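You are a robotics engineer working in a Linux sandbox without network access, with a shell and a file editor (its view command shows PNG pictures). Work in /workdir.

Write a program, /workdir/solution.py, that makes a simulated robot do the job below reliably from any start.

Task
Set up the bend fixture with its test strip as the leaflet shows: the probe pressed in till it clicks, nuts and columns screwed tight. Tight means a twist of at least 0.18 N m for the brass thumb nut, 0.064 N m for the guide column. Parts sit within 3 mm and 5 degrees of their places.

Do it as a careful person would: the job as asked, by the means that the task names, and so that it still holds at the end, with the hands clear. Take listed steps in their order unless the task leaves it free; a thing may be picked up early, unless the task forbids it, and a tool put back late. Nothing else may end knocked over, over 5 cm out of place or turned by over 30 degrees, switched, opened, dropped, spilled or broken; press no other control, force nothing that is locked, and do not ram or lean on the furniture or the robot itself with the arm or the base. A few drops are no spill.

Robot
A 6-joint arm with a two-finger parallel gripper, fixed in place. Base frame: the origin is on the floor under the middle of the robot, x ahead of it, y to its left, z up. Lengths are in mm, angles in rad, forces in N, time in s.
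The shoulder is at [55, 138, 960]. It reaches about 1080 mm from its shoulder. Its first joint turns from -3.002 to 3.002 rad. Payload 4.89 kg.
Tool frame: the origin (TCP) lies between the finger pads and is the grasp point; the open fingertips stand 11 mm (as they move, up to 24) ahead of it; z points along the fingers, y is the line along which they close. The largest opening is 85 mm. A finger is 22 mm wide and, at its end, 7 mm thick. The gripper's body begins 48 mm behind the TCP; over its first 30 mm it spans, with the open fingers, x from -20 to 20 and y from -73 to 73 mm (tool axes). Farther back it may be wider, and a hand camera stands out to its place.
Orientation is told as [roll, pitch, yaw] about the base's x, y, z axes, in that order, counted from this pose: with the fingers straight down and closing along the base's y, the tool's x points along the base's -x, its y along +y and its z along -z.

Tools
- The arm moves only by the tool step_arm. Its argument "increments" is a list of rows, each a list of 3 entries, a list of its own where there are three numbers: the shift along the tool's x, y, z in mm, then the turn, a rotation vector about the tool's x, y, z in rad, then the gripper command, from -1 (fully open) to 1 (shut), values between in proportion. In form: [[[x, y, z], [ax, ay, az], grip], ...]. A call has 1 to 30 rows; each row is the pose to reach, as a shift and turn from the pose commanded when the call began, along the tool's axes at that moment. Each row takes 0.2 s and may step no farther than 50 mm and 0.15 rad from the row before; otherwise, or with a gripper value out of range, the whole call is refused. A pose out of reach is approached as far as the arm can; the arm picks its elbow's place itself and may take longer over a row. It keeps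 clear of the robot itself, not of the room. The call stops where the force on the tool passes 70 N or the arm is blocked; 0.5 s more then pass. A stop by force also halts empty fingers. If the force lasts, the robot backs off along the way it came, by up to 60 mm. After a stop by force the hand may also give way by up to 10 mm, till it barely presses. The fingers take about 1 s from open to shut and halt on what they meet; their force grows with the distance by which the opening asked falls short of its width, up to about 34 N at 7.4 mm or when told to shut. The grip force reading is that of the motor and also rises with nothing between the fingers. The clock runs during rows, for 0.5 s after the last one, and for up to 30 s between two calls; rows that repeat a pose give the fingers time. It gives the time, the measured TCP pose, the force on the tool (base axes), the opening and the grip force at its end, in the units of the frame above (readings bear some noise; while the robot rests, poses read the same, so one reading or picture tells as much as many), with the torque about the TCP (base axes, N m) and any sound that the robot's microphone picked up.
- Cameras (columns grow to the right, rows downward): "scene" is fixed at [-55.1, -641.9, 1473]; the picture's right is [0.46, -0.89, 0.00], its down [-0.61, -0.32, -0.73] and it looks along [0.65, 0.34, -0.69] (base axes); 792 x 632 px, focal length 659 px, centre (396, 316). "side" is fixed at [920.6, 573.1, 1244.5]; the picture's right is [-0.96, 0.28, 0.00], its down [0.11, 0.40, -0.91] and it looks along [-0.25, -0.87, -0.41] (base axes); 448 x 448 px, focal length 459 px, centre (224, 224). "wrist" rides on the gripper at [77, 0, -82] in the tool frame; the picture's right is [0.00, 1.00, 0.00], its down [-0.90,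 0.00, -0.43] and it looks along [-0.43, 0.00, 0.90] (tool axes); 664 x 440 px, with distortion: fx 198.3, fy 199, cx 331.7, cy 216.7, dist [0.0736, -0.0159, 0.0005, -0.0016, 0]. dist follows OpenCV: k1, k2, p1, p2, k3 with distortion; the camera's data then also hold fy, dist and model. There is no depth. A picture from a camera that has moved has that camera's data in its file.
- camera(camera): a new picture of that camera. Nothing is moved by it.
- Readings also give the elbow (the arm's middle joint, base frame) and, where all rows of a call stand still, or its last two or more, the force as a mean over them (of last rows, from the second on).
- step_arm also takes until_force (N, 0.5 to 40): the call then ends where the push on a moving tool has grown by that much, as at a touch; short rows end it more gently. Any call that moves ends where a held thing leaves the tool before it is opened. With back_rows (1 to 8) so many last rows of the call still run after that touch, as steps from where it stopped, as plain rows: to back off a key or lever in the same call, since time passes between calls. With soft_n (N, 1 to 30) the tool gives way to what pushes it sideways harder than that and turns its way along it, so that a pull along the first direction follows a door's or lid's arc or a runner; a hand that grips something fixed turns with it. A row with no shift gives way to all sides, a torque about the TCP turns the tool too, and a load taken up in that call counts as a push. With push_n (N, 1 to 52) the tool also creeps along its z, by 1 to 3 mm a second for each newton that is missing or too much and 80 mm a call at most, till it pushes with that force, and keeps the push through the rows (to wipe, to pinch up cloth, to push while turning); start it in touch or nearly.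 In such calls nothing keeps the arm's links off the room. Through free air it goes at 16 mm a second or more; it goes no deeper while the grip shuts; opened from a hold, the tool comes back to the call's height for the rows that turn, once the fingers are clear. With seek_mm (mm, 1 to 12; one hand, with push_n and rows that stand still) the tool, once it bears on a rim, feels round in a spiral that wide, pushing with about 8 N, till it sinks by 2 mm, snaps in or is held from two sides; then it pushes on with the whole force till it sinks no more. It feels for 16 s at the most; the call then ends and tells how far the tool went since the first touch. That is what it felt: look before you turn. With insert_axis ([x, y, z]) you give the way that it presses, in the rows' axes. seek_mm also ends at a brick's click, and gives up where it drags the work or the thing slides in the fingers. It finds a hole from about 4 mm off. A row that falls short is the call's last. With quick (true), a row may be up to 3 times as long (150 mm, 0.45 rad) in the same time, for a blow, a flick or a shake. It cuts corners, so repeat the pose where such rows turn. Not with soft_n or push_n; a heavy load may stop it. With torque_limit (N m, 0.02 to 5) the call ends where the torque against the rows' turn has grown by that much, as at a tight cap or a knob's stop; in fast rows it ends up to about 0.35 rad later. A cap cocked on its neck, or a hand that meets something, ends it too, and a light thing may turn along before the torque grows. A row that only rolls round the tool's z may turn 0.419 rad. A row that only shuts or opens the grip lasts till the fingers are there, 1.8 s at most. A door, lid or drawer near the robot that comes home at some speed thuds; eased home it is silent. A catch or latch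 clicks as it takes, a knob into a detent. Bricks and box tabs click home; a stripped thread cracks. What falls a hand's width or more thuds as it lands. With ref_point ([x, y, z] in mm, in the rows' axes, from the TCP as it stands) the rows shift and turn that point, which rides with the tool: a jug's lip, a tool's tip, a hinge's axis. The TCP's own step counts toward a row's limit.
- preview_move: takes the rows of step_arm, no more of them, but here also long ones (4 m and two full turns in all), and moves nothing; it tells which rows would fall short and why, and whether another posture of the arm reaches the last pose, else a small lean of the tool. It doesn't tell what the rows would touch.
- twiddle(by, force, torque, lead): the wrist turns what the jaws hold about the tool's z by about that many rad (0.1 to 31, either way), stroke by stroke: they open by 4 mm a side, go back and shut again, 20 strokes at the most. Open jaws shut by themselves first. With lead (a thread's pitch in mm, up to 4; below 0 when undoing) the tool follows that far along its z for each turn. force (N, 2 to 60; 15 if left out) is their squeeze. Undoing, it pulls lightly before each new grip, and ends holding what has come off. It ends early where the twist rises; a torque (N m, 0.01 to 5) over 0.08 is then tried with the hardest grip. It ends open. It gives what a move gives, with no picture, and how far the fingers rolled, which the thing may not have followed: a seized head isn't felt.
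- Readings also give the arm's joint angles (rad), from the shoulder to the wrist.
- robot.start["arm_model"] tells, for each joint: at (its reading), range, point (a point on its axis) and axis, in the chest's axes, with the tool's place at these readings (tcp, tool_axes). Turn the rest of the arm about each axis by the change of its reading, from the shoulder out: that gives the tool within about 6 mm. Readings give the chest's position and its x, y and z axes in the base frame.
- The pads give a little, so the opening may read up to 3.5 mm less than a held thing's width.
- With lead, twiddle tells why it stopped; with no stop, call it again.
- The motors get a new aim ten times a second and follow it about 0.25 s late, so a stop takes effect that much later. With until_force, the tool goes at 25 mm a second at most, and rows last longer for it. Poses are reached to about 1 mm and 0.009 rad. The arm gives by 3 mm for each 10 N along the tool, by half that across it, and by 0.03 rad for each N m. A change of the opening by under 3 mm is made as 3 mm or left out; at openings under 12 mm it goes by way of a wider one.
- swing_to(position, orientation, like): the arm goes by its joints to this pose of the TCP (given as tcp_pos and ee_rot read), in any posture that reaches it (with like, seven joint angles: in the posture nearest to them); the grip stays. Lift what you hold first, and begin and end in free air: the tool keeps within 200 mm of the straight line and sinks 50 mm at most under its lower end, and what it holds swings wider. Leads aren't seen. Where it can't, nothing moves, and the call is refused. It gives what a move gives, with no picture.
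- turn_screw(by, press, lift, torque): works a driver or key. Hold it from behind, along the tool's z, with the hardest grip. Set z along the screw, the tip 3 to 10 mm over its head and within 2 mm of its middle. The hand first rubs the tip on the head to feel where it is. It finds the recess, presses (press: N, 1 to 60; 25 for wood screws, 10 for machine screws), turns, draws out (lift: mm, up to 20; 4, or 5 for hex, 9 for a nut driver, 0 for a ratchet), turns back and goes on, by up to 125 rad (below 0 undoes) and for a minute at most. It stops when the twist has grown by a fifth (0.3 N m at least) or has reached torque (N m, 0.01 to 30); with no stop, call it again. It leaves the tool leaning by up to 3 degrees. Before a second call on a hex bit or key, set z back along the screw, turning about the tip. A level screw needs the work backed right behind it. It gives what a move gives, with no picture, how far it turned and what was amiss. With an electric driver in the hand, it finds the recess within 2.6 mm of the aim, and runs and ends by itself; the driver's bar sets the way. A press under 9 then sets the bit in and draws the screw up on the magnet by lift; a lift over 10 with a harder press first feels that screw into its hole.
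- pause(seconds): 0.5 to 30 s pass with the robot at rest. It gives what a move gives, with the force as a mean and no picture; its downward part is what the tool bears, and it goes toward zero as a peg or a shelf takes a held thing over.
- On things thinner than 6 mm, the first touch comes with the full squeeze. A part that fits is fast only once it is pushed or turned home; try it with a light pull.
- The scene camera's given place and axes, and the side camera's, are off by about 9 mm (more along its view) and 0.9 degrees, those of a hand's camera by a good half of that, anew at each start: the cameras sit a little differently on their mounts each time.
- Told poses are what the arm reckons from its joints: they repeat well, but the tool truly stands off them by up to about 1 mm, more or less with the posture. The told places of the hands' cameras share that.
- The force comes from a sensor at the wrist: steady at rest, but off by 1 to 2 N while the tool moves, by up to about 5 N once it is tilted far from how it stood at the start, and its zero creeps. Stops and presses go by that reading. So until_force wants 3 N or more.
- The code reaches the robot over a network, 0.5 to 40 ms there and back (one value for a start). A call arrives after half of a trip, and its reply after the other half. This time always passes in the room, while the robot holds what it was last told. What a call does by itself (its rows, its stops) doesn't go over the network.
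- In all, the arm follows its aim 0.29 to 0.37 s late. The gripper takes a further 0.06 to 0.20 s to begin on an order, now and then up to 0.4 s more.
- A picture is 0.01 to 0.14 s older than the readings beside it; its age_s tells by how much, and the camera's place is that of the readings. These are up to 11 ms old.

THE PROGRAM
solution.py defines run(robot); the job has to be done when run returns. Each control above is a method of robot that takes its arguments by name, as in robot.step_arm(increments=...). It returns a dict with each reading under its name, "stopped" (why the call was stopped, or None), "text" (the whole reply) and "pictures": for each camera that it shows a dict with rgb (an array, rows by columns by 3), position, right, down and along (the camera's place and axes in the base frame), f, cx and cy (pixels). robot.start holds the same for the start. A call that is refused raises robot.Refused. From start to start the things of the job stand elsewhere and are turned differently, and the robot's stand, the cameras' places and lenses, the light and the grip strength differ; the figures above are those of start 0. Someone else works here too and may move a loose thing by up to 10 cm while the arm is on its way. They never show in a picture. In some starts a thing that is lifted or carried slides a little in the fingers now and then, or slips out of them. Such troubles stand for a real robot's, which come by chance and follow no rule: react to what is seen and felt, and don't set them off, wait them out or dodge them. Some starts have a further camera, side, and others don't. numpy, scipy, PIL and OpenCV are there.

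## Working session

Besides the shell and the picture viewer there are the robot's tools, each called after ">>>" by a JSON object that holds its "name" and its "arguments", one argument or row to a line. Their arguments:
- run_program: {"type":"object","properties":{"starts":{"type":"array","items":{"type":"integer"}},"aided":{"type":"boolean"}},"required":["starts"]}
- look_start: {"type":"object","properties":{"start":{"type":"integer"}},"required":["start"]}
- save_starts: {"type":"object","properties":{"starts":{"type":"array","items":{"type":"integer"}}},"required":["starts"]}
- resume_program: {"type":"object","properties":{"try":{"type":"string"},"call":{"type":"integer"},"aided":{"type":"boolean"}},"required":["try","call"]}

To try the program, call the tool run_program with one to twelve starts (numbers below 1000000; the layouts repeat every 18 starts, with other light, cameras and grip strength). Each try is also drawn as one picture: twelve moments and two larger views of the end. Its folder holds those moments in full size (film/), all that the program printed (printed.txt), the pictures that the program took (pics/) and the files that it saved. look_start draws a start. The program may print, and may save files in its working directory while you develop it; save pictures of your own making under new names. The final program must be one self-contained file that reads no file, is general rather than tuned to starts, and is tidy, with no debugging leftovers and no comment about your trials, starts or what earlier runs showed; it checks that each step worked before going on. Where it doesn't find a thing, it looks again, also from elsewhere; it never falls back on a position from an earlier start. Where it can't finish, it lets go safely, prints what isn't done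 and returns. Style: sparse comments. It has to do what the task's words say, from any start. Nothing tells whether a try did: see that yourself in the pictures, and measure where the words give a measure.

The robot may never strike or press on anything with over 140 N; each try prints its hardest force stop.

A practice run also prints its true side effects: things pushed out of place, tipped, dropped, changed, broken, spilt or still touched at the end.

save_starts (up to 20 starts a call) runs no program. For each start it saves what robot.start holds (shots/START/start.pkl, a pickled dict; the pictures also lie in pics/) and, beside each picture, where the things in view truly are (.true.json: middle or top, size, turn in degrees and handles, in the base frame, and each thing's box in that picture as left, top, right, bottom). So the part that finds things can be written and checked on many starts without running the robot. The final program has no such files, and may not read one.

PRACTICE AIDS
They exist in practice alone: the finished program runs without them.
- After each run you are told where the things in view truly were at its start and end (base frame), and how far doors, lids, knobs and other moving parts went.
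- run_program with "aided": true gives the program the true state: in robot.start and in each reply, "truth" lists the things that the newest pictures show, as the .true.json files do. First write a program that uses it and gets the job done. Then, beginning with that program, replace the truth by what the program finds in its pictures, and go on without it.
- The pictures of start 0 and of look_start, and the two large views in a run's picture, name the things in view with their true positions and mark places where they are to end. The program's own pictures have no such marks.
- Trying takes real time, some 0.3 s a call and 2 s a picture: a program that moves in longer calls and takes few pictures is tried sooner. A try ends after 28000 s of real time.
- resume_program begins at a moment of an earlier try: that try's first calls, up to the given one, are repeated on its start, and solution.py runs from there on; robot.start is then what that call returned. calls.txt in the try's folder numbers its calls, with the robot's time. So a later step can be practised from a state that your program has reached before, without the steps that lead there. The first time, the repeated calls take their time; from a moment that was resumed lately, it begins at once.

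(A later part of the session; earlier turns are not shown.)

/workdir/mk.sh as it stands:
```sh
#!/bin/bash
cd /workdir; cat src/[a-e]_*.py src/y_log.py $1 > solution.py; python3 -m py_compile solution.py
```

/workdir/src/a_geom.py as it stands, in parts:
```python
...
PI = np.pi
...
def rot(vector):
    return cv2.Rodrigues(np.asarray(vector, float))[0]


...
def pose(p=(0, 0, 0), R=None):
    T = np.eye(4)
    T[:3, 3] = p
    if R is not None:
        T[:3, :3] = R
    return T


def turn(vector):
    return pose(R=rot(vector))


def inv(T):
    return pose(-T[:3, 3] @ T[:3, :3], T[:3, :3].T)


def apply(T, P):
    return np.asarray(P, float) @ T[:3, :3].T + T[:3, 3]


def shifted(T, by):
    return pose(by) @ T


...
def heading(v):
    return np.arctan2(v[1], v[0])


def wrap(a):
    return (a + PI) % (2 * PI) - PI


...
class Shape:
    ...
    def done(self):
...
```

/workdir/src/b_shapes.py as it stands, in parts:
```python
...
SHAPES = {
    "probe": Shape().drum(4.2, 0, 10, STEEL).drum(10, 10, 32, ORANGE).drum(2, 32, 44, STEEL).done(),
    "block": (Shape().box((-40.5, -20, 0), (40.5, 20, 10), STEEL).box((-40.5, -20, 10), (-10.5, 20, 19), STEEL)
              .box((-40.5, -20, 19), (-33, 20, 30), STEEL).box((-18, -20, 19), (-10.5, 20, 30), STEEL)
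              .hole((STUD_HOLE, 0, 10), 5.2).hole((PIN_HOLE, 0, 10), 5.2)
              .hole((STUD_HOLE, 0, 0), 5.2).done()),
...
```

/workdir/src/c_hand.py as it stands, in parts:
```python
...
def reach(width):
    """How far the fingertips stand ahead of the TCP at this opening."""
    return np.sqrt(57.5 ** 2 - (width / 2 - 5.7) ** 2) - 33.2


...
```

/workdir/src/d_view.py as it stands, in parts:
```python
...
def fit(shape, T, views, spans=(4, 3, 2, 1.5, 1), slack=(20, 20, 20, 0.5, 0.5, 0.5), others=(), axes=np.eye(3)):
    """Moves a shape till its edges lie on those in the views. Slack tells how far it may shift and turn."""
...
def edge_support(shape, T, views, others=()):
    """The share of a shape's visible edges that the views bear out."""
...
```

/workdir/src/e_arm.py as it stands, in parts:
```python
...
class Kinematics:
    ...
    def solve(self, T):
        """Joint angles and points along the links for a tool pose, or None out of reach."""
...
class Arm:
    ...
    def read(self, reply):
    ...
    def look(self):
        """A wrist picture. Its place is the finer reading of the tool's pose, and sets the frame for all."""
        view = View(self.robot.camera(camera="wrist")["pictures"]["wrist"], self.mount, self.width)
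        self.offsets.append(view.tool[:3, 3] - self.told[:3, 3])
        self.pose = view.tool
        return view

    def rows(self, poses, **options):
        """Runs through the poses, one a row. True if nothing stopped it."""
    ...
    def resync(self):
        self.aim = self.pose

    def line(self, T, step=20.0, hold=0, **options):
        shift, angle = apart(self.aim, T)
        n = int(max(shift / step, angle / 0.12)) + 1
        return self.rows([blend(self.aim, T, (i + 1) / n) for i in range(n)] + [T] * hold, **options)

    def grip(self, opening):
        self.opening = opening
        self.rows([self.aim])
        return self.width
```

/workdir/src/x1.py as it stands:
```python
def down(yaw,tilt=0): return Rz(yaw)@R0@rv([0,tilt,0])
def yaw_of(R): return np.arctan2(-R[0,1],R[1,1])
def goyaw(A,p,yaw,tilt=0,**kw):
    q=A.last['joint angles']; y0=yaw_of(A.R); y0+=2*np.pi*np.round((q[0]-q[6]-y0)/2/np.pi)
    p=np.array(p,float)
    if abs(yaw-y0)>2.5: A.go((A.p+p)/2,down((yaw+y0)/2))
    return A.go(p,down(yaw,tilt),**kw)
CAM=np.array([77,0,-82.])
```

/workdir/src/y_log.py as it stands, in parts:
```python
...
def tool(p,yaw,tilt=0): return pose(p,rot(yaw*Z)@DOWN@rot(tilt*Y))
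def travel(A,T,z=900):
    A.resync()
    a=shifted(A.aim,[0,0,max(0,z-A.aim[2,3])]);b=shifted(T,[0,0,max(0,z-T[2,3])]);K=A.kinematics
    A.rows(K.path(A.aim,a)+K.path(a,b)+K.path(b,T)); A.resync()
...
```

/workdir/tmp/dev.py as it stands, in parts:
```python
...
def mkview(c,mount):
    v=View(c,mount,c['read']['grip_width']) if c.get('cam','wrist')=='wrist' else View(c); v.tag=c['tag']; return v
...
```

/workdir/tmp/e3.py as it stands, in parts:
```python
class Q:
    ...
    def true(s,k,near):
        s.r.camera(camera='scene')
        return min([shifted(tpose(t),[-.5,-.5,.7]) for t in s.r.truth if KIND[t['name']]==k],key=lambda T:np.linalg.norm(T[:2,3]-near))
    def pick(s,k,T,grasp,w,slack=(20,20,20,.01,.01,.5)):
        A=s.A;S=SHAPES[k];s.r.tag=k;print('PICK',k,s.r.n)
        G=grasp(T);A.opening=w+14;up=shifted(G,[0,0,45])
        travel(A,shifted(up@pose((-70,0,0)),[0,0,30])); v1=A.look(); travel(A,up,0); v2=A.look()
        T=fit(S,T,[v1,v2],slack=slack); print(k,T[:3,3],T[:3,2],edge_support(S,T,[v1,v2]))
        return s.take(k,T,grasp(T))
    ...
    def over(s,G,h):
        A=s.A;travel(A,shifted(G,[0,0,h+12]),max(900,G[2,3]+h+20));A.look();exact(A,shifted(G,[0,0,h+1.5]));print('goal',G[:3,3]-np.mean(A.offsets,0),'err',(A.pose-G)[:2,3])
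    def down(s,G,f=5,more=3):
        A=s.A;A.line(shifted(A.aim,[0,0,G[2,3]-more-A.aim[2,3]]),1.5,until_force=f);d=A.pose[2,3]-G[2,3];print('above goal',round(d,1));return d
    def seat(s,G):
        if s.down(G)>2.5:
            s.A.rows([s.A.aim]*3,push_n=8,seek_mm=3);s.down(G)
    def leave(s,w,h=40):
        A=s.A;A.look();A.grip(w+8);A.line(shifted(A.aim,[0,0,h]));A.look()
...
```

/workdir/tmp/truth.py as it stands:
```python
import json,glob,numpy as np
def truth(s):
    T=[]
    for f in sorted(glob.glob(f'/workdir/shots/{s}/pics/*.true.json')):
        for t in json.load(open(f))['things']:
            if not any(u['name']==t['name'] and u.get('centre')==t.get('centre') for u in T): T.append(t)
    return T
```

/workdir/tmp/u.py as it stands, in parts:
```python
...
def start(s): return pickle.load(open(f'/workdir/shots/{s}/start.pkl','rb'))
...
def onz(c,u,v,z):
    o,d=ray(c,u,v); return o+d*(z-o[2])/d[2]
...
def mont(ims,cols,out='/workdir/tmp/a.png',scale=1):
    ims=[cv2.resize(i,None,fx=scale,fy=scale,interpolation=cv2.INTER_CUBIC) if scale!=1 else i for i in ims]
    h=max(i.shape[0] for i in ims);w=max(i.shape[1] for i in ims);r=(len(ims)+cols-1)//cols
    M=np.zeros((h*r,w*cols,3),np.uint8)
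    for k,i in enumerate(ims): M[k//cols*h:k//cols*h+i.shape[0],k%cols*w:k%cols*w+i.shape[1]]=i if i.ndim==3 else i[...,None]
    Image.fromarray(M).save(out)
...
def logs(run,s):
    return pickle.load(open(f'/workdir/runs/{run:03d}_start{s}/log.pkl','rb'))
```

```bash
cd /workdir
cat tmp/e2lib.py > tmp/e3.py; cat >> tmp/e3.py <<'E'
def near(a,b=-.8): return a if abs(wrap(a-b))<1.6 else wrap(a+PI)
def main(r):
    q=Q(r);A=q.A;bed=q.bed;by=heading(bed[:3,0])
    for sx,p in ((1,(486,-108)),(-1,(838,159))):
        T=q.true('block',p)
        H=q.pick('block',T,lambda T:tool(apply(T,[-22,0,8+reach(40)]),near(heading(T[:3,0]))),40)
        G=bed@pose((sx*71,0,20),rot((sx<0)*PI*Z))@inv(H);q.over(G,27);q.seat(G);q.leave(40)
    for sx,p in ((1,(368,-359)),(-1,(706,-21))):
        T=q.true('washer',p)
        H=q.pick('washer',T,lambda T:tool(apply(T,[0,0,-.5+reach(20)]),by),20)
        G=bed@pose((sx*97.5,0,31))@inv(H);G=tool(G[:3,3],by);q.over(G,17);q.seat(G);q.leave(20)
    T=q.true('nut',(745,18))
    H=q.pick('nut',T,lambda T:tool(apply(T,[0,0,9+reach(26)]),by),26)
    G=tool(apply(bed,[-97.5,0,33.2+9+reach(26)]),-.8);q.over(G,15);q.down(G);A.look()
    for i in range(3):
        A.read(r.twiddle(by=25,force=15,torque=.25,lead=1.25));A.look()
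        if 'twist' in A.reply['text']: break
E
./mk.sh tmp/e3.py
```

```text
(no output)
```

>>> {"name": "resume_program", "arguments": {
  "try": "009_start6",
  "call": 57,
  "aided": true
}}

```text
start 6: the program ran to its end; ended at 394 s after 100 calls; force stops 0; side effects: none; picture: runs/010_start6/film.png
truly, at the start (base frame, mm): bend fixture bed middle [590.0, -244.0, 763.0], turned -135.0 degrees; support block middle [838.0, 159.0, 755.0], turned 177.0 degrees; thick washer middle [706.0, -21.0, 755.0], turned -135.0 degrees; support roller middle [799.0, -221.0, 749.0], turned 3.0 degrees; stop pin middle [748.0, -64.0, 778.0], turned -135.0 degrees; bronze bush middle [789.0, -23.0, 760.0], turned -135.0 degrees; support block middle [486.0, -108.0, 755.0], turned -120.0 degrees; thick washer middle [368.0, -359.0, 755.0], turned -135.0 degrees; support roller middle [298.0, -542.0, 749.0], turned 49.0 degrees; stop pin middle [410.0, -402.0, 778.0], turned -135.0 degrees; bronze bush middle [369.0, -443.0, 760.0], turned -135.0 degrees; brass test strip middle [865.0, -66.0, 756.0], turned -135.0 degrees; loading head middle [421.0, -588.0, 761.0], turned 100.0 degrees; load pad middle [548.0, -438.0, 752.0], turned -119.0 degrees; deflection probe middle [918.0, 20.0, 750.0], turned -65.0 degrees; brass thumb nut middle [745.0, 18.0, 756.0], turned -135.0 degrees
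truly, at the end (base frame, mm): bend fixture bed middle [590.0, -244.0, 763.0], turned -135.0 degrees; support block middle [641.0, -193.0, 775.0], turned 45.0 degrees; thick washer middle [659.0, -175.0, 771.0], turned -135.0 degrees; support roller middle [799.0, -221.0, 749.0], turned 3.0 degrees; stop pin middle [748.0, -64.0, 778.0], turned -135.0 degrees; bronze bush middle [789.0, -23.0, 760.0], turned -135.0 degrees; support block middle [540.0, -294.0, 775.0], turned -135.0 degrees; thick washer middle [522.0, -313.0, 771.0], turned -135.0 degrees; support roller middle [298.0, -542.0, 749.0], turned 49.0 degrees; stop pin middle [410.0, -402.0, 778.0], turned -135.0 degrees; bronze bush middle [369.0, -443.0, 760.0], turned -135.0 degrees; brass test strip middle [865.0, -66.0, 756.0], turned -135.0 degrees; loading head middle [421.0, -588.0, 761.0], turned 100.0 degrees; load pad middle [548.0, -438.0, 752.0], turned -119.0 degrees; deflection probe middle [590.0, -244.0, 772.0], turned 137.0 degrees; brass thumb nut middle [659.0, -175.0, 783.0], turned 176.0 degrees
-0.009, -2.355] F[-0.1, 0.2, -1.7] M[0.0, -0.04, -0.02] w39.9 g43.8 stopped in row 22: the force on the tool changed by as much as was asked; the commanded pose now lies on the row's line, as far along as the tool got
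above goal 0.3
PICK block 21
block [837.39 158.14 739.28] [-0.  0.  1.] 0.5659288730329455
width 39.9
inhand [-0.15  0.05  0.11]
goal [ 625.23 -208.71  791.4 ] err [-0.33 -0.39]
  #36 t142.3 step_arm {'until_force': 5} p[625.1, -208.8, 790.2] r[0.002, 0.007, -2.356] F[0.5, 0.4, -1.3] M[-0.06, 0.1, 0.0] w39.9 g44.3 stopped in row 22: the force on the tool changed by as much as was asked; the commanded pose now lies on the row's line, as far along as the tool got
above goal -1.2
PICK washer 41
washer [ 366.67 -359.62  754.47] [ 0. -0.  1.] 0.8609106573694721
width 18.8
inhand [-0.14 -0.06  0.01]
goal [ 521.88 -312.58  794.72] err [ 0.22 -0.12]
  #55 t167.0 step_arm {'until_force': 5} p[522.2, -312.7, 794.0] r[0.0, 0.0, -2.356] F[0.1, 1.4, 5.2] M[-0.08, 0.09, -0.02] w18.8 g43.8 
above goal -0.7
PICK washer 60
washer [704.72 -21.96 754.41] [ 0. -0.  1.] 0.8330707024837165
width 18.8
inhand [-0.23 -0.08 -0.  ]
goal [ 659.52 -173.99  795.19] err [-0.52 -0.31]
  #74 t191.9 step_arm {'until_force': 5} p[659.0, -174.2, 794.0] r[0.0, 0.0, -2.358] F[-1.3, 1.0, 5.6] M[-0.06, -0.05, 0.0] w18.8 g43.5 
above goal -1.2
PICK nut 79
nut [744.41  18.11 747.6 ] [-0. -0.  1.] 0.6182877596217145
width 26.4
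inhand [0.85 0.02 0.04]
goal [ 659.1  -174.47  806.74] err [ 0.6  -0.53]
  #93 t213.8 step_arm {'until_force': 5} p[659.4, -175.1, 819.6] r[0.0, 0.001, -0.799] F[-1.4, -0.1, 2.0] M[-0.03, -0.06, -0.02] w26.4 g43.3 stopped in row 6: the force on the tool changed by as much as was asked; the commanded pose now lies on the row's line, as far along as the tool got
above goal 12.9
  #95 t280.3 twiddle {'by': 25, 'force': 15, 'torque': 0.25, 'lead': 1.25} p[659.4, -175.2, 817.1] r[0.007, -0.005, -3.066] F[-0.42, 0.05, 1.44] M[0.07, -0.09, 0.0] w40.9 g0.1 fingers rolled: 17.977 | strokes: 7
  #97 t346.7 twiddle {'by': 25, 'force': 15, 'torque': 0.25, 'lead': 1.25} p[658.5, -175.3, 815.0] r[0.005, -0.005, -3.066] F[0.59, 0.31, 1.47] M[-0.01, 0.04, 0.01] w40.9 g0.1 fingers rolled: 15.708 | strokes: 6
  #99 t393.9 twiddle {'by': 25, 'force': 15, 'torque': 0.25, 'lead': 1.25} p[658.7, -174.9, 814.5] r[-0.016, -0.004, -0.047] F[0.36, -0.11, 1.57] M[0.04, 0.03, 0.02] w40.9 g0.1 fingers rolled: 6.301 | strokes: 5 | stopped: the twist at the wrist rose to the torque asked for
```

```bash
cd /workdir; head -c 900 runs/010_start6/printed.txt; cat > tmp/t4.py <<'E'
from dev import *
L=logs(10,6)
mount=pose([1.68,-.62,-2.84],rot(np.radians([.085,-.04,-.532])));bed=pose([589.55,-244.53,740.7],rot(np.radians(-134.83)*Z))
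ims=[]
for c in L[-6:]:
    v=mkview(c,mount); S=SHAPES['nut']
    Ts=[fit(S,bed@pose((-97.5,0,z)),[v],slack=(.3,.3,20,.01,.01,.01)) for z in range(30,52,2)]
    T=max(Ts,key=lambda T:edge_support(S,T,[v])); print(c['n'],(inv(bed)@T)[:3,3],edge_support(S,T,[v]))
    ims.append(over(v,[(S,T)],apply(bed,[-97.5,0,45]),45,440))
mont(ims,3)
E
cd tmp && python3 t4.py
```

```text
PICK block 2
block [ 485.44 -109.25  740.22] [-0.01 -0.01  1.  ] 0.5248613353762324
width 39.9
inhand [-0.45 -0.31 -0.08]
goal [ 555.45 -278.68  791.09] err [ 0.45 -0.12]
  #16 t110.0 step_arm {'until_force': 5} p[555.6, -279.2, 791.4] r[-0.005, -0.009, -2.355] F[-0.1, 0.2, -1.7] M[0.0, -0.04, -0.02] w39.9 g43.8 stopped in row 22: the force on the tool changed by as much as was asked; the commanded pose now lies on the row's line, as far along as the tool got
above goal 0.3
PICK block 21
block [837.39 158.14 739.28] [-0.  0.  1.] 0.5659288730329455
width 39.9
inhand [-0.15  0.05  0.11]
goal [ 625.23 -208.71  791.4 ] err [-0.33 -0.39]
  #36 t142.3 step_arm {'until_force': 5} p[625.1, -208.8, 790.2] r[0.002, 0.007, -2.356] F[0.5, 0.4, -1.3] M[-0.06, 0.1, 0.0] w39.9 g44.3 stopped in row 22: the force on the tool changed by as much as was asked; the commanded pose now lies on the row's line,88 [-97.5   0.   30. ] 0.0
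90 [-97.55   0.    47.29] 0.3128057859528482
94 [-97.46   0.01  45.48] 0.6640005560614757
96 [-97.42   0.09  37.31] 0.6204664575197187
98 [-97.42   0.07  34.5 ] 0.6274328260931996
100 [-97.34   0.14  32.59] 0.5248529508524008
```

View /workdir/tmp/a.png

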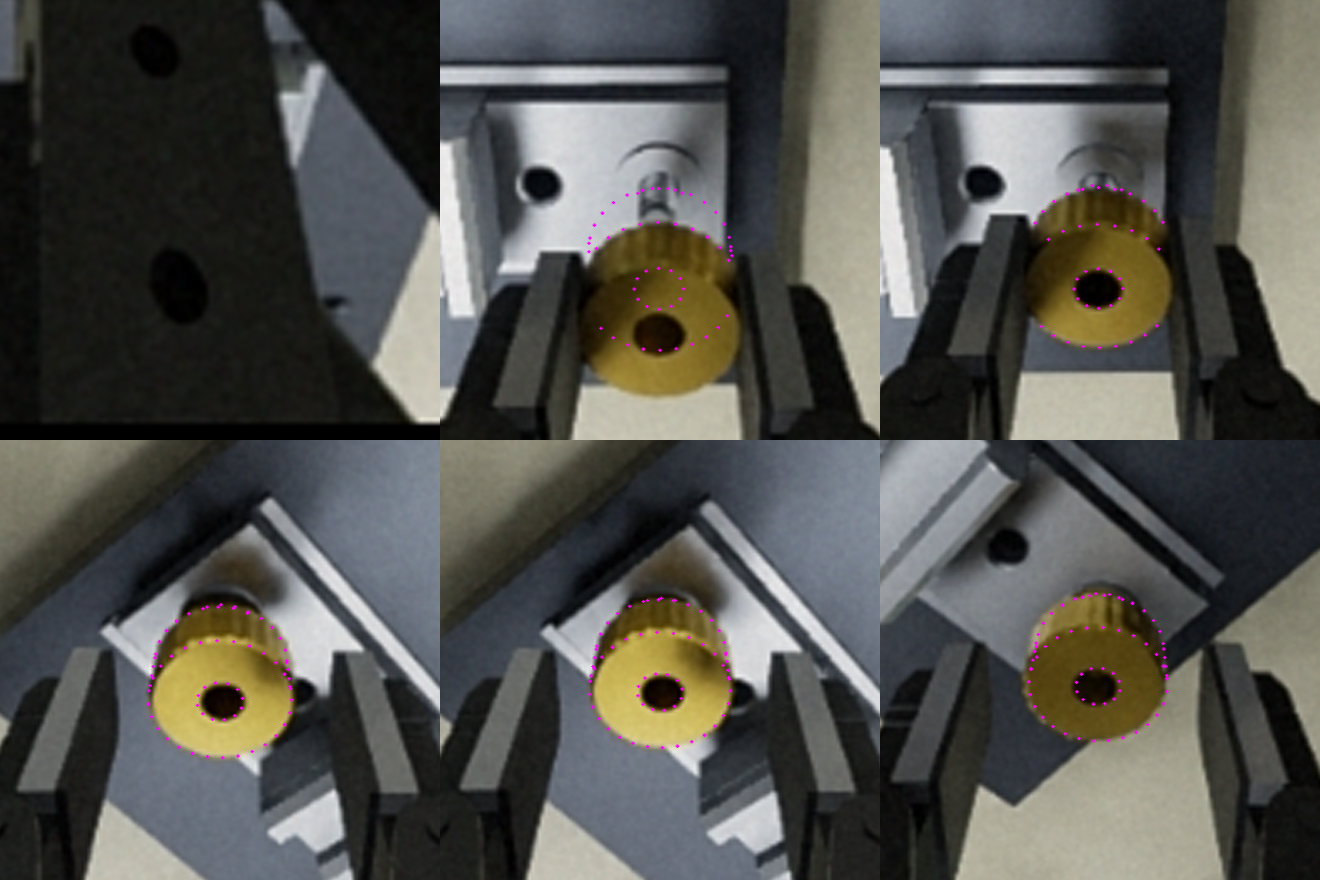

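```bash
cd /workdir && for d in runs/00[3-9]* runs/010*; do echo $d $(stat -c %y $d/solution.py | cut -c12-19) $(stat -c %y $d/printed.txt | cut -c12-19) $(stat -c %y $d/log.pkl | cut -c12-19) $(tail -1 $d/calls.txt); done; stat -c %y src/x1.py tmp/e3.py; sed -n '145,157p' runs/010_start6/calls.txt
```

```text
runs/003_start6 05:29:02 05:32:22 05:32:23 170 237.9 s step_arm
runs/004_start0 05:35:24 05:35:24 05:36:24 49 57.1 s camera
runs/004_start1 05:35:25 05:35:25 05:36:26 49 56.4 s camera
runs/004_start2 05:35:26 05:35:26 05:36:26 49 56.5 s camera
runs/005_start10 05:45:01 05:45:01 05:46:08 49 58.6 s camera
runs/005_start11 05:44:58 05:44:58 05:46:04 49 56.4 s camera
runs/005_start12 05:44:34 05:44:34 05:45:39 49 54.9 s camera
runs/005_start13 05:45:33 05:45:33 05:46:34 49 57.4 s camera
runs/005_start14 05:45:00 05:45:01 05:46:07 49 58.5 s camera
runs/005_start3 05:44:35 05:44:35 05:45:44 49 58.2 s camera
runs/005_start4 05:45:29 05:45:29 05:46:31 49 57.0 s camera
runs/005_start5 05:45:21 05:45:21 05:46:28 49 59.4 s camera
runs/005_start6 05:45:00 05:45:00 05:46:05 49 57.5 s camera
runs/005_start7 05:44:36 05:44:36 05:45:44 49 58.3 s camera
runs/005_start8 05:45:31 05:45:31 05:46:31 49 54.9 s camera
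runs/005_start9 05:44:34 05:44:34 05:45:41 49 59.1 s camera
runs/006_start15 05:47:01 05:47:01 05:48:00 49 56.8 s camera
runs/006_start16 05:47:01 05:47:02 05:48:00 49 57.6 s camera
runs/006_start17 05:47:01 05:47:01 05:48:02 49 59.2 s camera
runs/007_start6 05:53:21 05:59:56 05:59:59 149 273.1 s step_arm
runs/008_start6 06:02:56 06:04:02 06:04:08 45 71.3 s camera
runs/009_start6 06:05:36 06:07:01 06:07:08 57 87.1 s camera
runs/010_start6 06:07:36 06:18:32 06:18:32 157 393.9 s camera
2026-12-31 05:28:43.457499055 +0000
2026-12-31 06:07:27.549724898 +0000
145 205.5 s camera
146 210.3 s step_arm
147 210.3 s camera
148 211.2 s step_arm
149 212.1 s step_arm
150 213.8 s step_arm
151 213.8 s camera
152 280.3 s twiddle
153 280.3 s camera
154 346.7 s twiddle
155 346.7 s camera
156 393.9 s twiddle
157 393.9 s camera
```

```bash
cd /workdir
ls shots/6/pics
```

```text
000_scene.json
000_scene.png
000_scene.true.json
000_side.json
000_side.png
000_side.true.json
000_wrist.json
000_wrist.png
000_wrist.true.json
```

View /workdir/runs/008_start6/pics/000_scene.png

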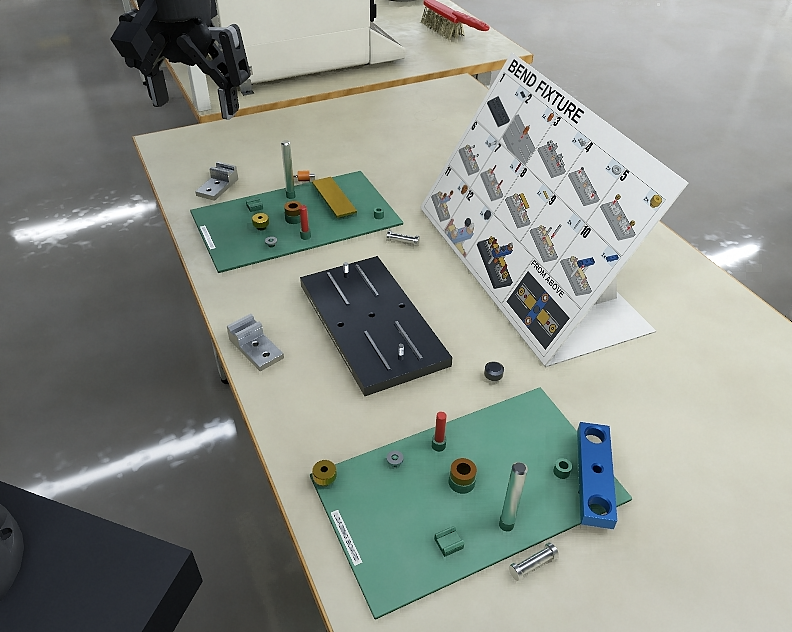

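```bash
cd /workdir && (cd tmp; python3 -c "
from u import *
print(onz(start(6)['pictures']['scene'],323,468,767))")
cat tmp/e2lib.py > tmp/e3.py; cat >> tmp/e3.py <<'E'
def near(a,b=-.8): return a if abs(wrap(a-b))<1.6 else wrap(a+PI)
def strokes(q,w,n,lead,tq):
    A=q.A;A.resync();base=A.aim
    for i in range(n):
        A.grip(w+9); q7=A.reply['joint angles'][6]
        by=-2.95-q7;k=int(abs(by)/.41)+1;A.rows([A.aim@turn(by*(j+1)/k*Z) for j in range(k)])
        A.grip(w-1.5);print('  g',A.width,A.reply['gripper_force'],A.force)
        by=5.9;k=15;ok=A.rows([A.aim@turn(by*(j+1)/k*Z) for j in range(k)],torque_limit=tq);A.look()
        if not ok: break
        A.opening=w+9;A.line(A.aim@pose((0,0,lead)))
def main(r):
    q=Q(r);A=q.A;bed=q.bed;by=heading(bed[:3,0])
    A.line(shifted(A.aim,[0,0,40]))
    T=pose([301,-337,746.7])
    H=q.pick('nut',T,lambda T:tool(apply(T,[0,0,9+reach(26)]),-.8),26)
    G=tool(apply(bed,[97.5+1.2,0,32.6+9+reach(26)]),-.8);q.over(G,15);q.down(G);A.look()
    A.rows([A.aim]*3,push_n=6,seek_mm=3);A.look();q.down(G);A.look()
    strokes(q,26.4,9,1.2,.08)
    A.read(r.twiddle(by=6,force=15,torque=.3,lead=1.25));A.look();A.resync();A.opening=40;A.line(shifted(A.aim,[0,0,40]))
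    for sx,p in ((1,(298,-542)),(-1,(799,-221))):
        T=q.true('roller',p)
        H=q.pick('roller',T,lambda T:tool(T[:3,3]+[0,0,-5+reach(54)],near(heading(T[:3,2])+PI/2,-2)),54)
        G=tool(apply(bed,[sx*45,0,44-5+reach(54)]),by);q.over(G,18);q.down(G,5,6);q.leave(54)
    for sx,p in ((1,(410,-402)),(-1,(748,-64))):
        T=q.true('pin',p)
        H=q.pick('pin',T,lambda T:tool(apply(T,[0,0,37+reach(12)]),by),12)
        G=tool(apply(bed,[sx*71,0,22+37+reach(12)]),by);q.over(G,11);q.seat(G);q.leave(12)
    T=q.true('strip',(865,-66))
    H=q.pick('strip',T,lambda T:tool(apply(T,[0,0,-2+reach(38)]),near(heading(T[:3,0]),by)),38)
    G=tool(apply(bed,[0,0,52-2+reach(38)]),by);q.over(G,28);q.down(G);q.leave(38)
E
./mk.sh tmp/e3.py
```

```text
[ 311.54379324 -274.71932251  767.        ]
```

```bash
cd /workdir && (cd tmp; python3 -c "
from u import *
print(onz(start(6)['pictures']['scene'],395,457,756))")
```

```text
[ 362.35794487 -347.37109391  756.        ]
```

```bash
cd /workdir && sed -i 's/301,-337,746.7/316.3,-287.3,746.7/; s/T=fit(S,T,\[v1,v2\],slack=slack)/T=fit(S,T,[v1,v2],spans=(6,4,3,2,1.5,1),slack=slack)/' tmp/e3.py && ./mk.sh tmp/e3.py
```

```text
(no output)
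```

>>> {"name": "resume_program", "arguments": {
  "try": "010_start6",
  "call": 157,
  "aided": true
}}

```text
start 6: the program ran to its end; ended at 652 s after 160 calls; force stops 0; side effects: none; picture: runs/011_start6/film.png
truly, at the start (base frame, mm): bend fixture bed middle [590.0, -244.0, 763.0], turned -135.0 degrees; support block middle [838.0, 159.0, 755.0], turned 177.0 degrees; thick washer middle [706.0, -21.0, 755.0], turned -135.0 degrees; support roller middle [799.0, -221.0, 749.0], turned 3.0 degrees; stop pin middle [748.0, -64.0, 778.0], turned -135.0 degrees; bronze bush middle [789.0, -23.0, 760.0], turned -135.0 degrees; support block middle [486.0, -108.0, 755.0], turned -120.0 degrees; thick washer middle [368.0, -359.0, 755.0], turned -135.0 degrees; support roller middle [298.0, -542.0, 749.0], turned 49.0 degrees; stop pin middle [410.0, -402.0, 778.0], turned -135.0 degrees; bronze bush middle [369.0, -443.0, 760.0], turned -135.0 degrees; brass test strip middle [865.0, -66.0, 756.0], turned -135.0 degrees; loading head middle [421.0, -588.0, 761.0], turned 100.0 degrees; load pad middle [548.0, -438.0, 752.0], turned -119.0 degrees; deflection probe middle [918.0, 20.0, 750.0], turned -65.0 degrees; brass thumb nut middle [745.0, 18.0, 756.0], turned -135.0 degrees
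truly, at the end (base frame, mm): bend fixture bed middle [590.0, -244.0, 763.0], turned -135.0 degrees; support block middle [641.0, -193.0, 775.0], turned 45.0 degrees; thick washer middle [659.0, -175.0, 771.0], turned -135.0 degrees; support roller middle [624.0, -211.0, 789.0], turned 45.0 degrees; stop pin middle [641.0, -194.0, 788.0], turned -135.0 degrees; bronze bush middle [789.0, -23.0, 760.0], turned -135.0 degrees; support block middle [540.0, -294.0, 775.0], turned -135.0 degrees; thick washer middle [522.0, -313.0, 771.0], turned -135.0 degrees; support roller middle [558.0, -275.0, 789.0], turned 45.0 degrees; stop pin middle [541.0, -294.0, 788.0], turned -135.0 degrees; bronze bush middle [369.0, -443.0, 760.0], turned -135.0 degrees; brass test strip middle [591.0, -244.0, 797.0], turned -135.0 degrees; loading head middle [421.0, -588.0, 761.0], turned 100.0 degrees; load pad middle [548.0, -438.0, 752.0], turned -119.0 degrees; deflection probe middle [590.0, -244.0, 772.0], turned 137.0 degrees; brass thumb nut middle [659.0, -175.0, 783.0], turned 176.0 degrees
 806.1] r[-0.004, 0.004, -0.237] F[1.0, 1.9, 0.8] M[0.03, -0.01, -0.06] w27.7 g20.0 stopped in row 7: the torque grew by the amount asked; the commanded pose is now the measured one
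  #63 t528.6 twiddle {'by': 6, 'force': 15, 'torque': 0.3, 'lead': 1.25} p[521.5, -312.4, 805.9] r[-0.001, 0.007, -0.437] F[-0.13, -0.08, 1.56] M[0.03, -0.03, -0.02] w41.6 g0.0 fingers rolled: 0.122 | strokes: 2 | stopped: the twist at the wrist rose to the torque asked for
PICK roller 66
roller [ 296.31 -543.2   750.05] [ 0.76 -0.65  0.  ] 0.4919452338616113
width 54.1
inhand [ 0.54 -0.16  0.06]
goal [ 558.57 -275.68  799.83] err [-0.37  0.78]
  #80 t554.5 step_arm {'until_force': 5} p[558.2, -275.4, 805.3] r[0.002, 0.003, -2.36] F[0.4, 0.2, 1.6] M[-0.04, 0.03, 0.01] w54.1 g42.7 stopped in row 13: the force on the tool changed by as much as was asked; the commanded pose now lies on the row's line, as far along as the tool got
above goal 5.5
PICK roller 85
roller [ 796.57 -221.18  746.79] [ 0.06 -1.   -0.  ] 0.47961876687639177
width 54.1
inhand [0.26 0.47 0.05]
goal [ 622.04 -211.83  799.82] err [ 0.46 -0.17]
  #99 t578.0 step_arm {'until_force': 5} p[622.2, -212.5, 802.4] r[0.004, 0.005, -2.358] F[-0.7, 0.0, 2.5] M[0.0, -0.09, 0.0] w54.1 g42.6 stopped in row 15: the force on the tool changed by as much as was asked; the commanded pose now lies on the row's line, as far along as the tool got
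above goal 2.6
PICK pin 104
pin [ 408.92 -402.35  750.8 ] [ 0. -0.  1.] 0.671706456730753
width 11.9
inhand [-0.47  0.22  0.01]
goal [ 540.28 -294.08  823.92] err [-0.38  0.58]
  #118 t601.2 step_arm {'until_force': 5} p[540.3, -293.9, 821.8] r[0.001, 0.002, -2.345] F[0.2, 0.8, 2.6] M[-0.09, 0.04, 0.0] w11.9 g44.0 
above goal -2.1
PICK pin 123
pin [747.15 -64.16 751.3 ] [0. 0. 1.] 0.7539311273825806
width 11.9
inhand [-0.62  0.06 -0.03]
goal [ 640.39 -193.36  823.91] err [0.21 0.16]
  #137 t622.6 step_arm {'until_force': 5} p[640.4, -193.4, 822.7] r[0.004, 0.002, -2.355] F[-0.4, 0.4, 6.3] M[0.04, 0.07, 0.0] w11.9 g43.4 
above goal -1.2
PICK strip 142
strip [863.69 -66.64 753.78] [0. 0. 1.] 0.8192732676631528
width 38.0
inhand [-0.34 -0.17 -0.11]
goal [ 590.35 -243.7   813.36] err [0.05 0.5 ]
  #156 t649.0 step_arm {'until_force': 5} p[590.5, -243.8, 815.7] r[0.002, 0.0, -2.355] F[0.6, 0.2, -0.2] M[-0.02, 0.09, 0.0] w38.0 g42.7 stopped in row 22: the force on the tool changed by as much as was asked; the commanded pose now lies on the row's line, as far along as the tool got
above goal 2.3
```

```bash
cd /workdir; head -30 runs/011_start6/printed.txt | cut -c1-330; cat > tmp/t4.py <<'E'
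from dev import *
L=logs(11,6)
mount=pose([1.68,-.62,-2.84],rot(np.radians([.085,-.04,-.532])));bed=pose([589.55,-244.53,740.7],rot(np.radians(-134.83)*Z))
ims=[]
for c in L:
    if c['cam']!='wrist': continue
    v=mkview(c,mount); S=SHAPES['nut']
    if 15<c['n']<65:
        Ts=[fit(S,bed@pose((97.5,0,z)),[v],slack=(1,1,20,.01,.01,.01)) for z in range(30,52,2)]
        T=max(Ts,key=lambda T:edge_support(S,T,[v])); print(c['n'],(inv(bed)@T)[:3,3],edge_support(S,T,[v]))
    if c['n'] in (81,84,100,103,141,160):
        ims.append(over(v,[],apply(v.tool,[0,0,30+30*(c['n'] in(84,103,141,160))]),60,440))
mont(ims,3)
E
cd tmp && python3 t4.py
```

```text
PICK nut 2
nut [ 315.93 -290.74  746.07] [ 0. -0.  1.] 0.735600549083088
width 27.1
inhand [-0.2  -0.09 -0.02]
goal [ 520.62 -313.77  806.06] err [0.68 0.57]
  #16 t416.1 step_arm {'until_force': 5} p[521.9, -313.1, 813.6] r[-0.002, 0.0, -0.799] F[3.3, 1.8, 2.8] M[-0.01, -0.07, -0.01] w26.7 g43.8 stopped in row 9: the force on the tool changed by as much as was asked; the commanded pose now lies on the row's line, as far along as the tool got
above goal 7.5
  #18 t421.7 step_arm {'push_n': 6, 'seek_mm': 3} p[522.0, -313.0, 813.5] r[-0.004, 0.0, -0.792] F[0.7, 1.16, 7.17] M[-0.02, -0.01, 0.0] w26.7 g43.7 the tool went since the first touch: [0.0, 0.0, 0.0] | stopped in row 3: it sank and bears again, or is held from two sides; the commanded pose is now the measured one
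  #20 t423.0 step_arm {'until_force': 5} p[522.0, -313.0, 813.5] r[-0.004, 0.0, -0.792] F[0.4, 0.0, 2.4] M[0.01, -0.01, -0.01] w26.7 g43.9 stopped in row 4: the force on the tool changed by as much as was asked; the commanded pose now lies on the row's line, as far along as the tool got
above goal 7.5
  g 28.1 16.1 [-0.45  0.29  1.24]
  #25 t434.3 step_arm {'torque_limit': 0.08} p[522.3, -312.8, 812.6] r[0.003, -0.003, 2.496] F[0.1, 0.7, -1.3] M[-0.13, 0.01, -0.02] w28.1 g16.2 
  g 26.7 16.4 [-0.35  0.09  1.25]
  #31 t448.3 step_arm {'torque_limit': 0.08} p[521.8, -312.7, 811.4] r[0.004, 0.0, 2.497] F[-0.2, -0.4, -1.5] M[0.09, -0.06, 0.01] w26.7 g16.7 
  g 28.1 22.0 [0.25 0.14 1.47]
  #37 t462.6 step_arm {'torque_limit': 0.08} p[521.9, -312.6, 810.2] r[0.004, 0.0, 2.494] F[1.2, 0.1, 1.1] M[-0.07, 0.16, -0.02] w28.1 g20.7 
  g 27.7 16.9 [0.63 0.72 1.13]
  #43 t477.1 step_arm {'torque_limit': 0.08} p[522.2, -312.7, 809.2] r[0.004, -0.003, 2.503] F[0.2, -0.1, -1.0] M[-0.03, 0.01, 0.01] w27.7 g16.2 
  g 27.1 21.2 [-0.17 -0.29  1.42]
  #49 t492.5 step_arm {'torque_limit': 0.08} p[522.0, -312.6, 808.1] r[0.0, 0.0, 2.498] F[1.1, -0.4, -1.1] M[0.0, 0.15, -0.01] w26.4 g19.2 
  g 28.1 16.9 [ 0.24 -0.05  1.25]
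  #55 t505.5 step_arm {'torque_limit': 0.08} p[521.9, -312.4, 806.5] r[0.002, -0.005, 2.487] F[-1.0, 3.0, 1.1] M[0.0, 0.06, 0.04] w27.7 g20.8 
  g 27.7 21.3 [0.04 0.06 0.89]
  #61 t515.6 step_arm {'torque_limit': 0.08} p[521.6, -312.5, 806.1] r[-0.004, 0.004, -0.237] F[1.0, 1.9, 0.8] M[0.03, -0.01, -0.06] w27.7 g20.0 stopped in row 7: the torque grew by the amount asked; the commanded pose is now the measured one
  #63 t528.6 twiddle {'by': 6, 'force': 15, 'torque': 0.3, 'lead': 1.25} p[521.5, -312.4, 805.9] r[-0.001, 0.007, -0.437] F[-0.13, -0.08, 1.56] M[0.03, -0.03, -0.02] w41.6 g0.0 fingers rolled: 0.122 | strokes: 2 | stopped: the twist at the wrist rose to the torque asked for
PICK roller 66
roller [ 296.31 -543.2   750.05] [ 0.76 -0.65  0.  ] 0.4919452338616113
width 54.1
inhand [ 0.54 -0.16  0.06]
goal [ 558.57 -275.68  799.83] err [-0.37  0.78]
17 [97.16 -0.1  40.01] 0.598655282782798
19 [97.31  0.14 39.65] 0.5961504908848634
21 [97.28  0.14 39.76] 0.5973782322532424
26 [96.94  0.28 39.83] 0.6470496534453729
32 [96.92 -0.04 38.3 ] 0.6228691904516773
38 [97.04  0.02 37.41] 0.6500935428692649
44 [96.98 -0.19 35.59] 0.6244826360373014
50 [97.21  0.04 34.93] 0.6146860169173062
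56 [97.43 -0.43 32.86] 0.6432937116557255
62 [97.32 -0.03 32.77] 0.5210691119068015
64 [97.44 -0.28 32.9 ] 0.5265112446427153
```

View /workdir/tmp/a.png

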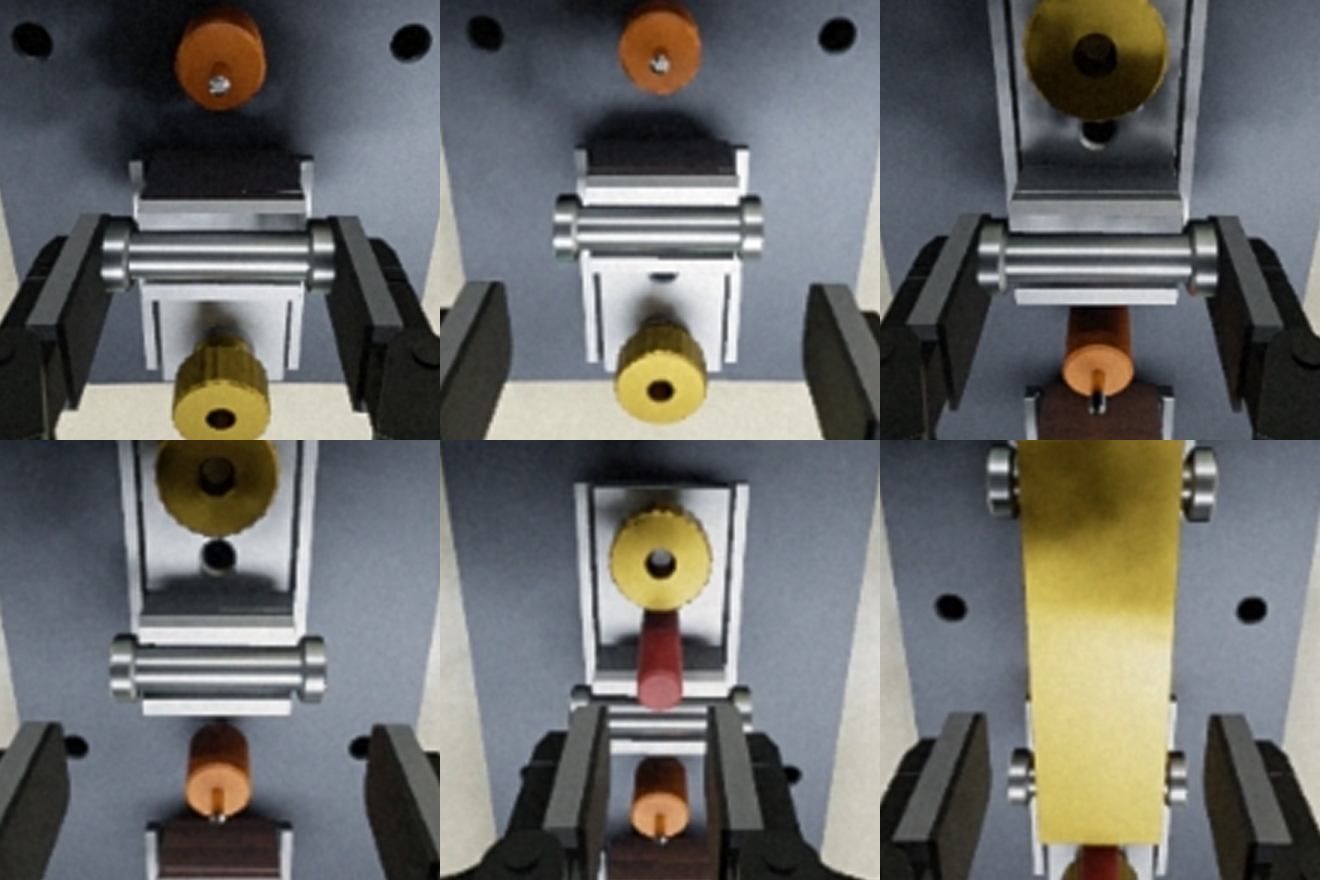

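```bash
cd /workdir && sed -n '182,189p' runs/011_start6/calls.txt
cat tmp/e2lib.py > tmp/e3.py; cat >> tmp/e3.py <<'E'
def near(a,b=-.8): return a if abs(wrap(a-b))<1.6 else wrap(a+PI)
def roll(A,to,**kw):
    by=to-A.reply['joint angles'][6];k=int(abs(by)/.41)+1;return A.rows([A.aim@turn(by*(j+1)/k*Z) for j in range(k)],**kw)
def main(r):
    q=Q(r);A=q.A;bed=q.bed;by=heading(bed[:3,0])
    for sx,sy in ((1,1),(-1,-1)):
        b=q.true('bush',apply(bed,[sx*300,0,0])[:2]);T=pose(b[:3,3]+bed[:3,:3]@[sx*69,18,2])
        H=q.pick('column',T,lambda T:tool(apply(T,[0,0,82+reach(16)]),-.8),16)
        G=tool(apply(bed,[0,sy*49,11+82+reach(16)]),-.8);travel(A,shifted(G,[0,0,25]),1000);roll(A,-2.9);G[:3,:3]=tool([0,0,0],heading(-A.aim[:3,0]))[:3,:3]
        q.over(G,11);q.down(G);A.look()
        A.rows([A.aim]*3,push_n=6,seek_mm=3);A.look()
        roll(A,2.9,push_n=4,torque_limit=.08);A.look()
        for i in range(4):
            A.read(r.twiddle(by=25,force=15,torque=.14,lead=1.25));A.look()
            if 'twist' in A.reply['text']: break
        A.resync();A.opening=30;A.line(shifted(A.aim,[0,0,50]));A.look()
    T=q.true('head',(421,-588))
    H=q.pick('head',T,lambda T:T@tool([0,0,15+reach(36)],PI/2),36,slack=(20,20,20,.1,.1,.5))
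    G=min([bed@pose((0,0,20),rot(a*Z))@inv(H) for a in (0,PI)],key=lambda G:abs(A.kinematics.solve(G)[0][5]));travel(A,shifted(G,[0,0,120]),940);q.over(G,88);q.seat(G);q.leave(36,100)
    for sy,p in ((1,(369,-443)),(-1,(789,-23))):
        T=q.true('bush',p)
        H=q.pick('bush',T,lambda T:tool(apply(T,[0,0,15+reach(30)]),-.8),30)
        G=tool(apply(bed,[0,sy*49,36+15+reach(30)]),-.8);travel(A,shifted(G,[0,0,120]),940);q.over(G,85);q.seat(G);q.leave(30,100)
    T=q.true('pad',(548,-438))
    H=q.pick('pad',T,lambda T:tool(apply(T,[0,0,11+reach(26)]),-.8),26)
    G=tool(apply(bed,[0,0,40+11+reach(26)]),-.8);travel(A,shifted(G,[0,0,120]),940);q.over(G,13);q.seat(G);q.leave(26,100)
    for a in (-2.4,-.8,.8,2):
        travel(A,tool(apply(bed,[0,0,140]),a),0);A.look()
E
./mk.sh tmp/e3.py; python3 - <<'E'
import json
print([ (t['name'],t.get('size'),t.get('yaw')) for t in (lambda d: d if isinstance(d,list) else d['things'])(json.load(open('/workdir/shots/6/pics/000_scene.true.json')))])
E
```

```text
182 434.3 s step_arm
183 434.4 s camera
184 436.9 s step_arm
185 437.7 s step_arm
186 441.4 s step_arm
187 442.5 s step_arm
188 448.3 s step_arm
189 448.3 s camera
[('bend fixture bed', [250.0, 132.0, 46.0], -135.0), ('support block', [81.0, 40.0, 30.0], 177.0), ('thick washer', [20.0, 19.0, 3.0], -135.0), ('support roller', [18.0, 54.0, 18.0], 3.0), ('stop pin', [12.0, 12.0, 55.0], -135.0), ('bronze bush', [30.0, 30.0, 26.0], -135.0), ('support block', [81.0, 40.0, 30.0], -120.0), ('thick washer', [20.0, 19.0, 3.0], -135.0), ('support roller', [18.0, 54.0, 18.0], 49.0), ('stop pin', [12.0, 12.0, 55.0], -135.0), ('bronze bush', [30.0, 30.0, 26.0], -135.0), ('brass test strip', [124.0, 38.0, 5.0], -135.0), ('loading head', [36.0, 132.0, 30.0], 100.0), ('load pad', [26.0, 26.0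, 25.0], -119.0), ('deflection probe', [20.0, 20.0, 44.0], -65.0), ('brass thumb nut', [28.0, 27.0, 21.0], -135.0)]
```

>>> {"name": "run_program", "arguments": {
  "starts": [6],
  "aided": true
}}

```text
start 6: the program ran to its end; ended at 441 s after 151 calls; force stops 0; side effects: none; picture: runs/012_start6/film.png
truly, at the start (base frame, mm): bend fixture bed middle [590.0, -244.0, 763.0], turned -135.0 degrees; support block middle [838.0, 159.0, 755.0], turned 177.0 degrees; thick washer middle [706.0, -21.0, 755.0], turned -135.0 degrees; support roller middle [799.0, -221.0, 749.0], turned 3.0 degrees; stop pin middle [748.0, -64.0, 778.0], turned -135.0 degrees; bronze bush middle [789.0, -23.0, 760.0], turned -135.0 degrees; support block middle [486.0, -108.0, 755.0], turned -120.0 degrees; thick washer middle [368.0, -359.0, 755.0], turned -135.0 degrees; support roller middle [298.0, -542.0, 749.0], turned 49.0 degrees; stop pin middle [410.0, -402.0, 778.0], turned -135.0 degrees; bronze bush middle [369.0, -443.0, 760.0], turned -135.0 degrees; brass test strip middle [865.0, -66.0, 756.0], turned -135.0 degrees; loading head middle [421.0, -588.0, 761.0], turned 100.0 degrees; load pad middle [548.0, -438.0, 752.0], turned -119.0 degrees; deflection probe middle [918.0, 20.0, 750.0], turned -65.0 degrees; brass thumb nut middle [745.0, 18.0, 756.0], turned -135.0 degrees
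truly, at the end (base frame, mm): bend fixture bed middle [590.0, -244.0, 763.0], turned -135.0 degrees; support block middle [838.0, 159.0, 755.0], turned 177.0 degrees; thick washer middle [706.0, -21.0, 755.0], turned -135.0 degrees; support roller middle [799.0, -221.0, 749.0], turned 3.0 degrees; stop pin middle [748.0, -64.0, 778.0], turned -135.0 degrees; bronze bush middle [555.0, -209.0, 789.0], turned -134.0 degrees; support block middle [486.0, -108.0, 755.0], turned -120.0 degrees; thick washer middle [368.0, -359.0, 755.0], turned -135.0 degrees; support roller middle [298.0, -542.0, 749.0], turned 49.0 degrees; stop pin middle [410.0, -402.0, 778.0], turned -135.0 degrees; bronze bush middle [625.0, -278.0, 789.0], turned -135.0 degrees; brass test strip middle [865.0, -66.0, 756.0], turned -135.0 degrees; loading head middle [590.0, -243.0, 775.0], turned -135.0 degrees; load pad middle [590.0, -243.0, 792.0], turned -119.0 degrees; deflection probe middle [918.0, 20.0, 750.0], turned -65.0 degrees; brass thumb nut middle [745.0, 18.0, 756.0], turned -135.0 degrees
, 0.06, 0.01] w36.0 g43.7 
  #75 t317.0 step_arm {'until_force': 5} p[589.9, -243.3, 798.2] r[0.002, 0.005, -0.786] F[-0.2, 1.0, -0.6] M[-0.11, -0.04, -0.01] w36.0 g43.6 stopped in row 2: the force on the tool changed by as much as was asked; the commanded pose now lies on the row's line, as far along as the tool got
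above goal -0.7
PICK bush 80
bush [ 368.19 -443.61  747.6 ] [ 0. -0.  1.] 0.7781624824075446
width 30.0
inhand [ 0.17 -0.19  0.06]
goal [ 625.11 -278.29  815.15] err [0.29 0.39]
  #95 t346.8 step_arm {'until_force': 5} p[625.0, -278.6, 856.6] r[-0.002, -0.003, -0.796] F[-0.1, 0.1, 2.1] M[0.02, -0.02, 0.01] w30.0 g43.6 
  #96 t353.4 step_arm {'until_force': 5} p[625.2, -278.7, 814.3] r[-0.002, -0.001, -0.796] F[-0.8, 0.6, 5.7] M[0.1, 0.03, 0.01] w30.0 g43.7 
above goal -0.9
PICK bush 101
bush [788.22 -23.62 747.56] [ 0. -0.  1.] 0.7227351473384283
width 30.0
inhand [ 0.09 -0.03  0.03]
goal [ 555.59 -209.19  815.16] err [0.01 0.39]
  #116 t384.3 step_arm {'until_force': 5} p[556.0, -209.2, 857.6] r[-0.002, 0.001, -0.801] F[0.3, -0.2, 1.2] M[0.01, 0.02, 0.0] w30.0 g43.2 
  #117 t391.1 step_arm {'until_force': 5} p[555.9, -209.4, 815.5] r[-0.002, 0.0, -0.801] F[0.7, -0.4, 2.5] M[0.03, 0.07, -0.01] w30.0 g43.7 stopped in row 30: the force on the tool changed by as much as was asked; the commanded pose now lies on the row's line, as far along as the tool got
above goal 0.3
PICK pad 122
pad [ 546.85 -438.37  740.13] [-0. -0.  1.] 0.7958272880180067
width 25.7
inhand [-0.18 -0.02  0.05]
goal [ 590.34 -243.74  815.45] err [-0.24  0.24]
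  #137 t415.5 step_arm {'until_force': 5} p[590.3, -243.3, 822.3] r[-0.007, -0.005, -0.796] F[0.9, 0.9, 0.6] M[-0.04, 0.07, -0.01] w25.7 g43.4 stopped in row 8: the force on the tool changed by as much as was asked; the commanded pose now lies on the row's line, as far along as the tool got
above goal 6.8
  #138 t422.4 step_arm {'push_n': 8, 'seek_mm': 3} p[589.0, -242.4, 815.5] r[-0.009, -0.019, -0.794] F[-0.34, 0.71, 8.04] M[-0.04, 0.04, 0.01] w25.7 g44.0 the tool went since the first touch: [-1.2, 1.1, 0.1] | stopped in row 3: it sank and bears again, or is held from two sides; the commanded pose is now the measured one
  #139 t423.8 step_arm {'until_force': 5} p[589.0, -242.5, 815.5] r[-0.009, -0.019, -0.796] F[0.3, 0.0, 1.5] M[0.01, 0.0, 0.0] w25.7 g43.3 stopped in row 3: the force on the tool changed by as much as was asked; the commanded pose now lies on the row's line, as far along as the tool got
above goal 0.0
```

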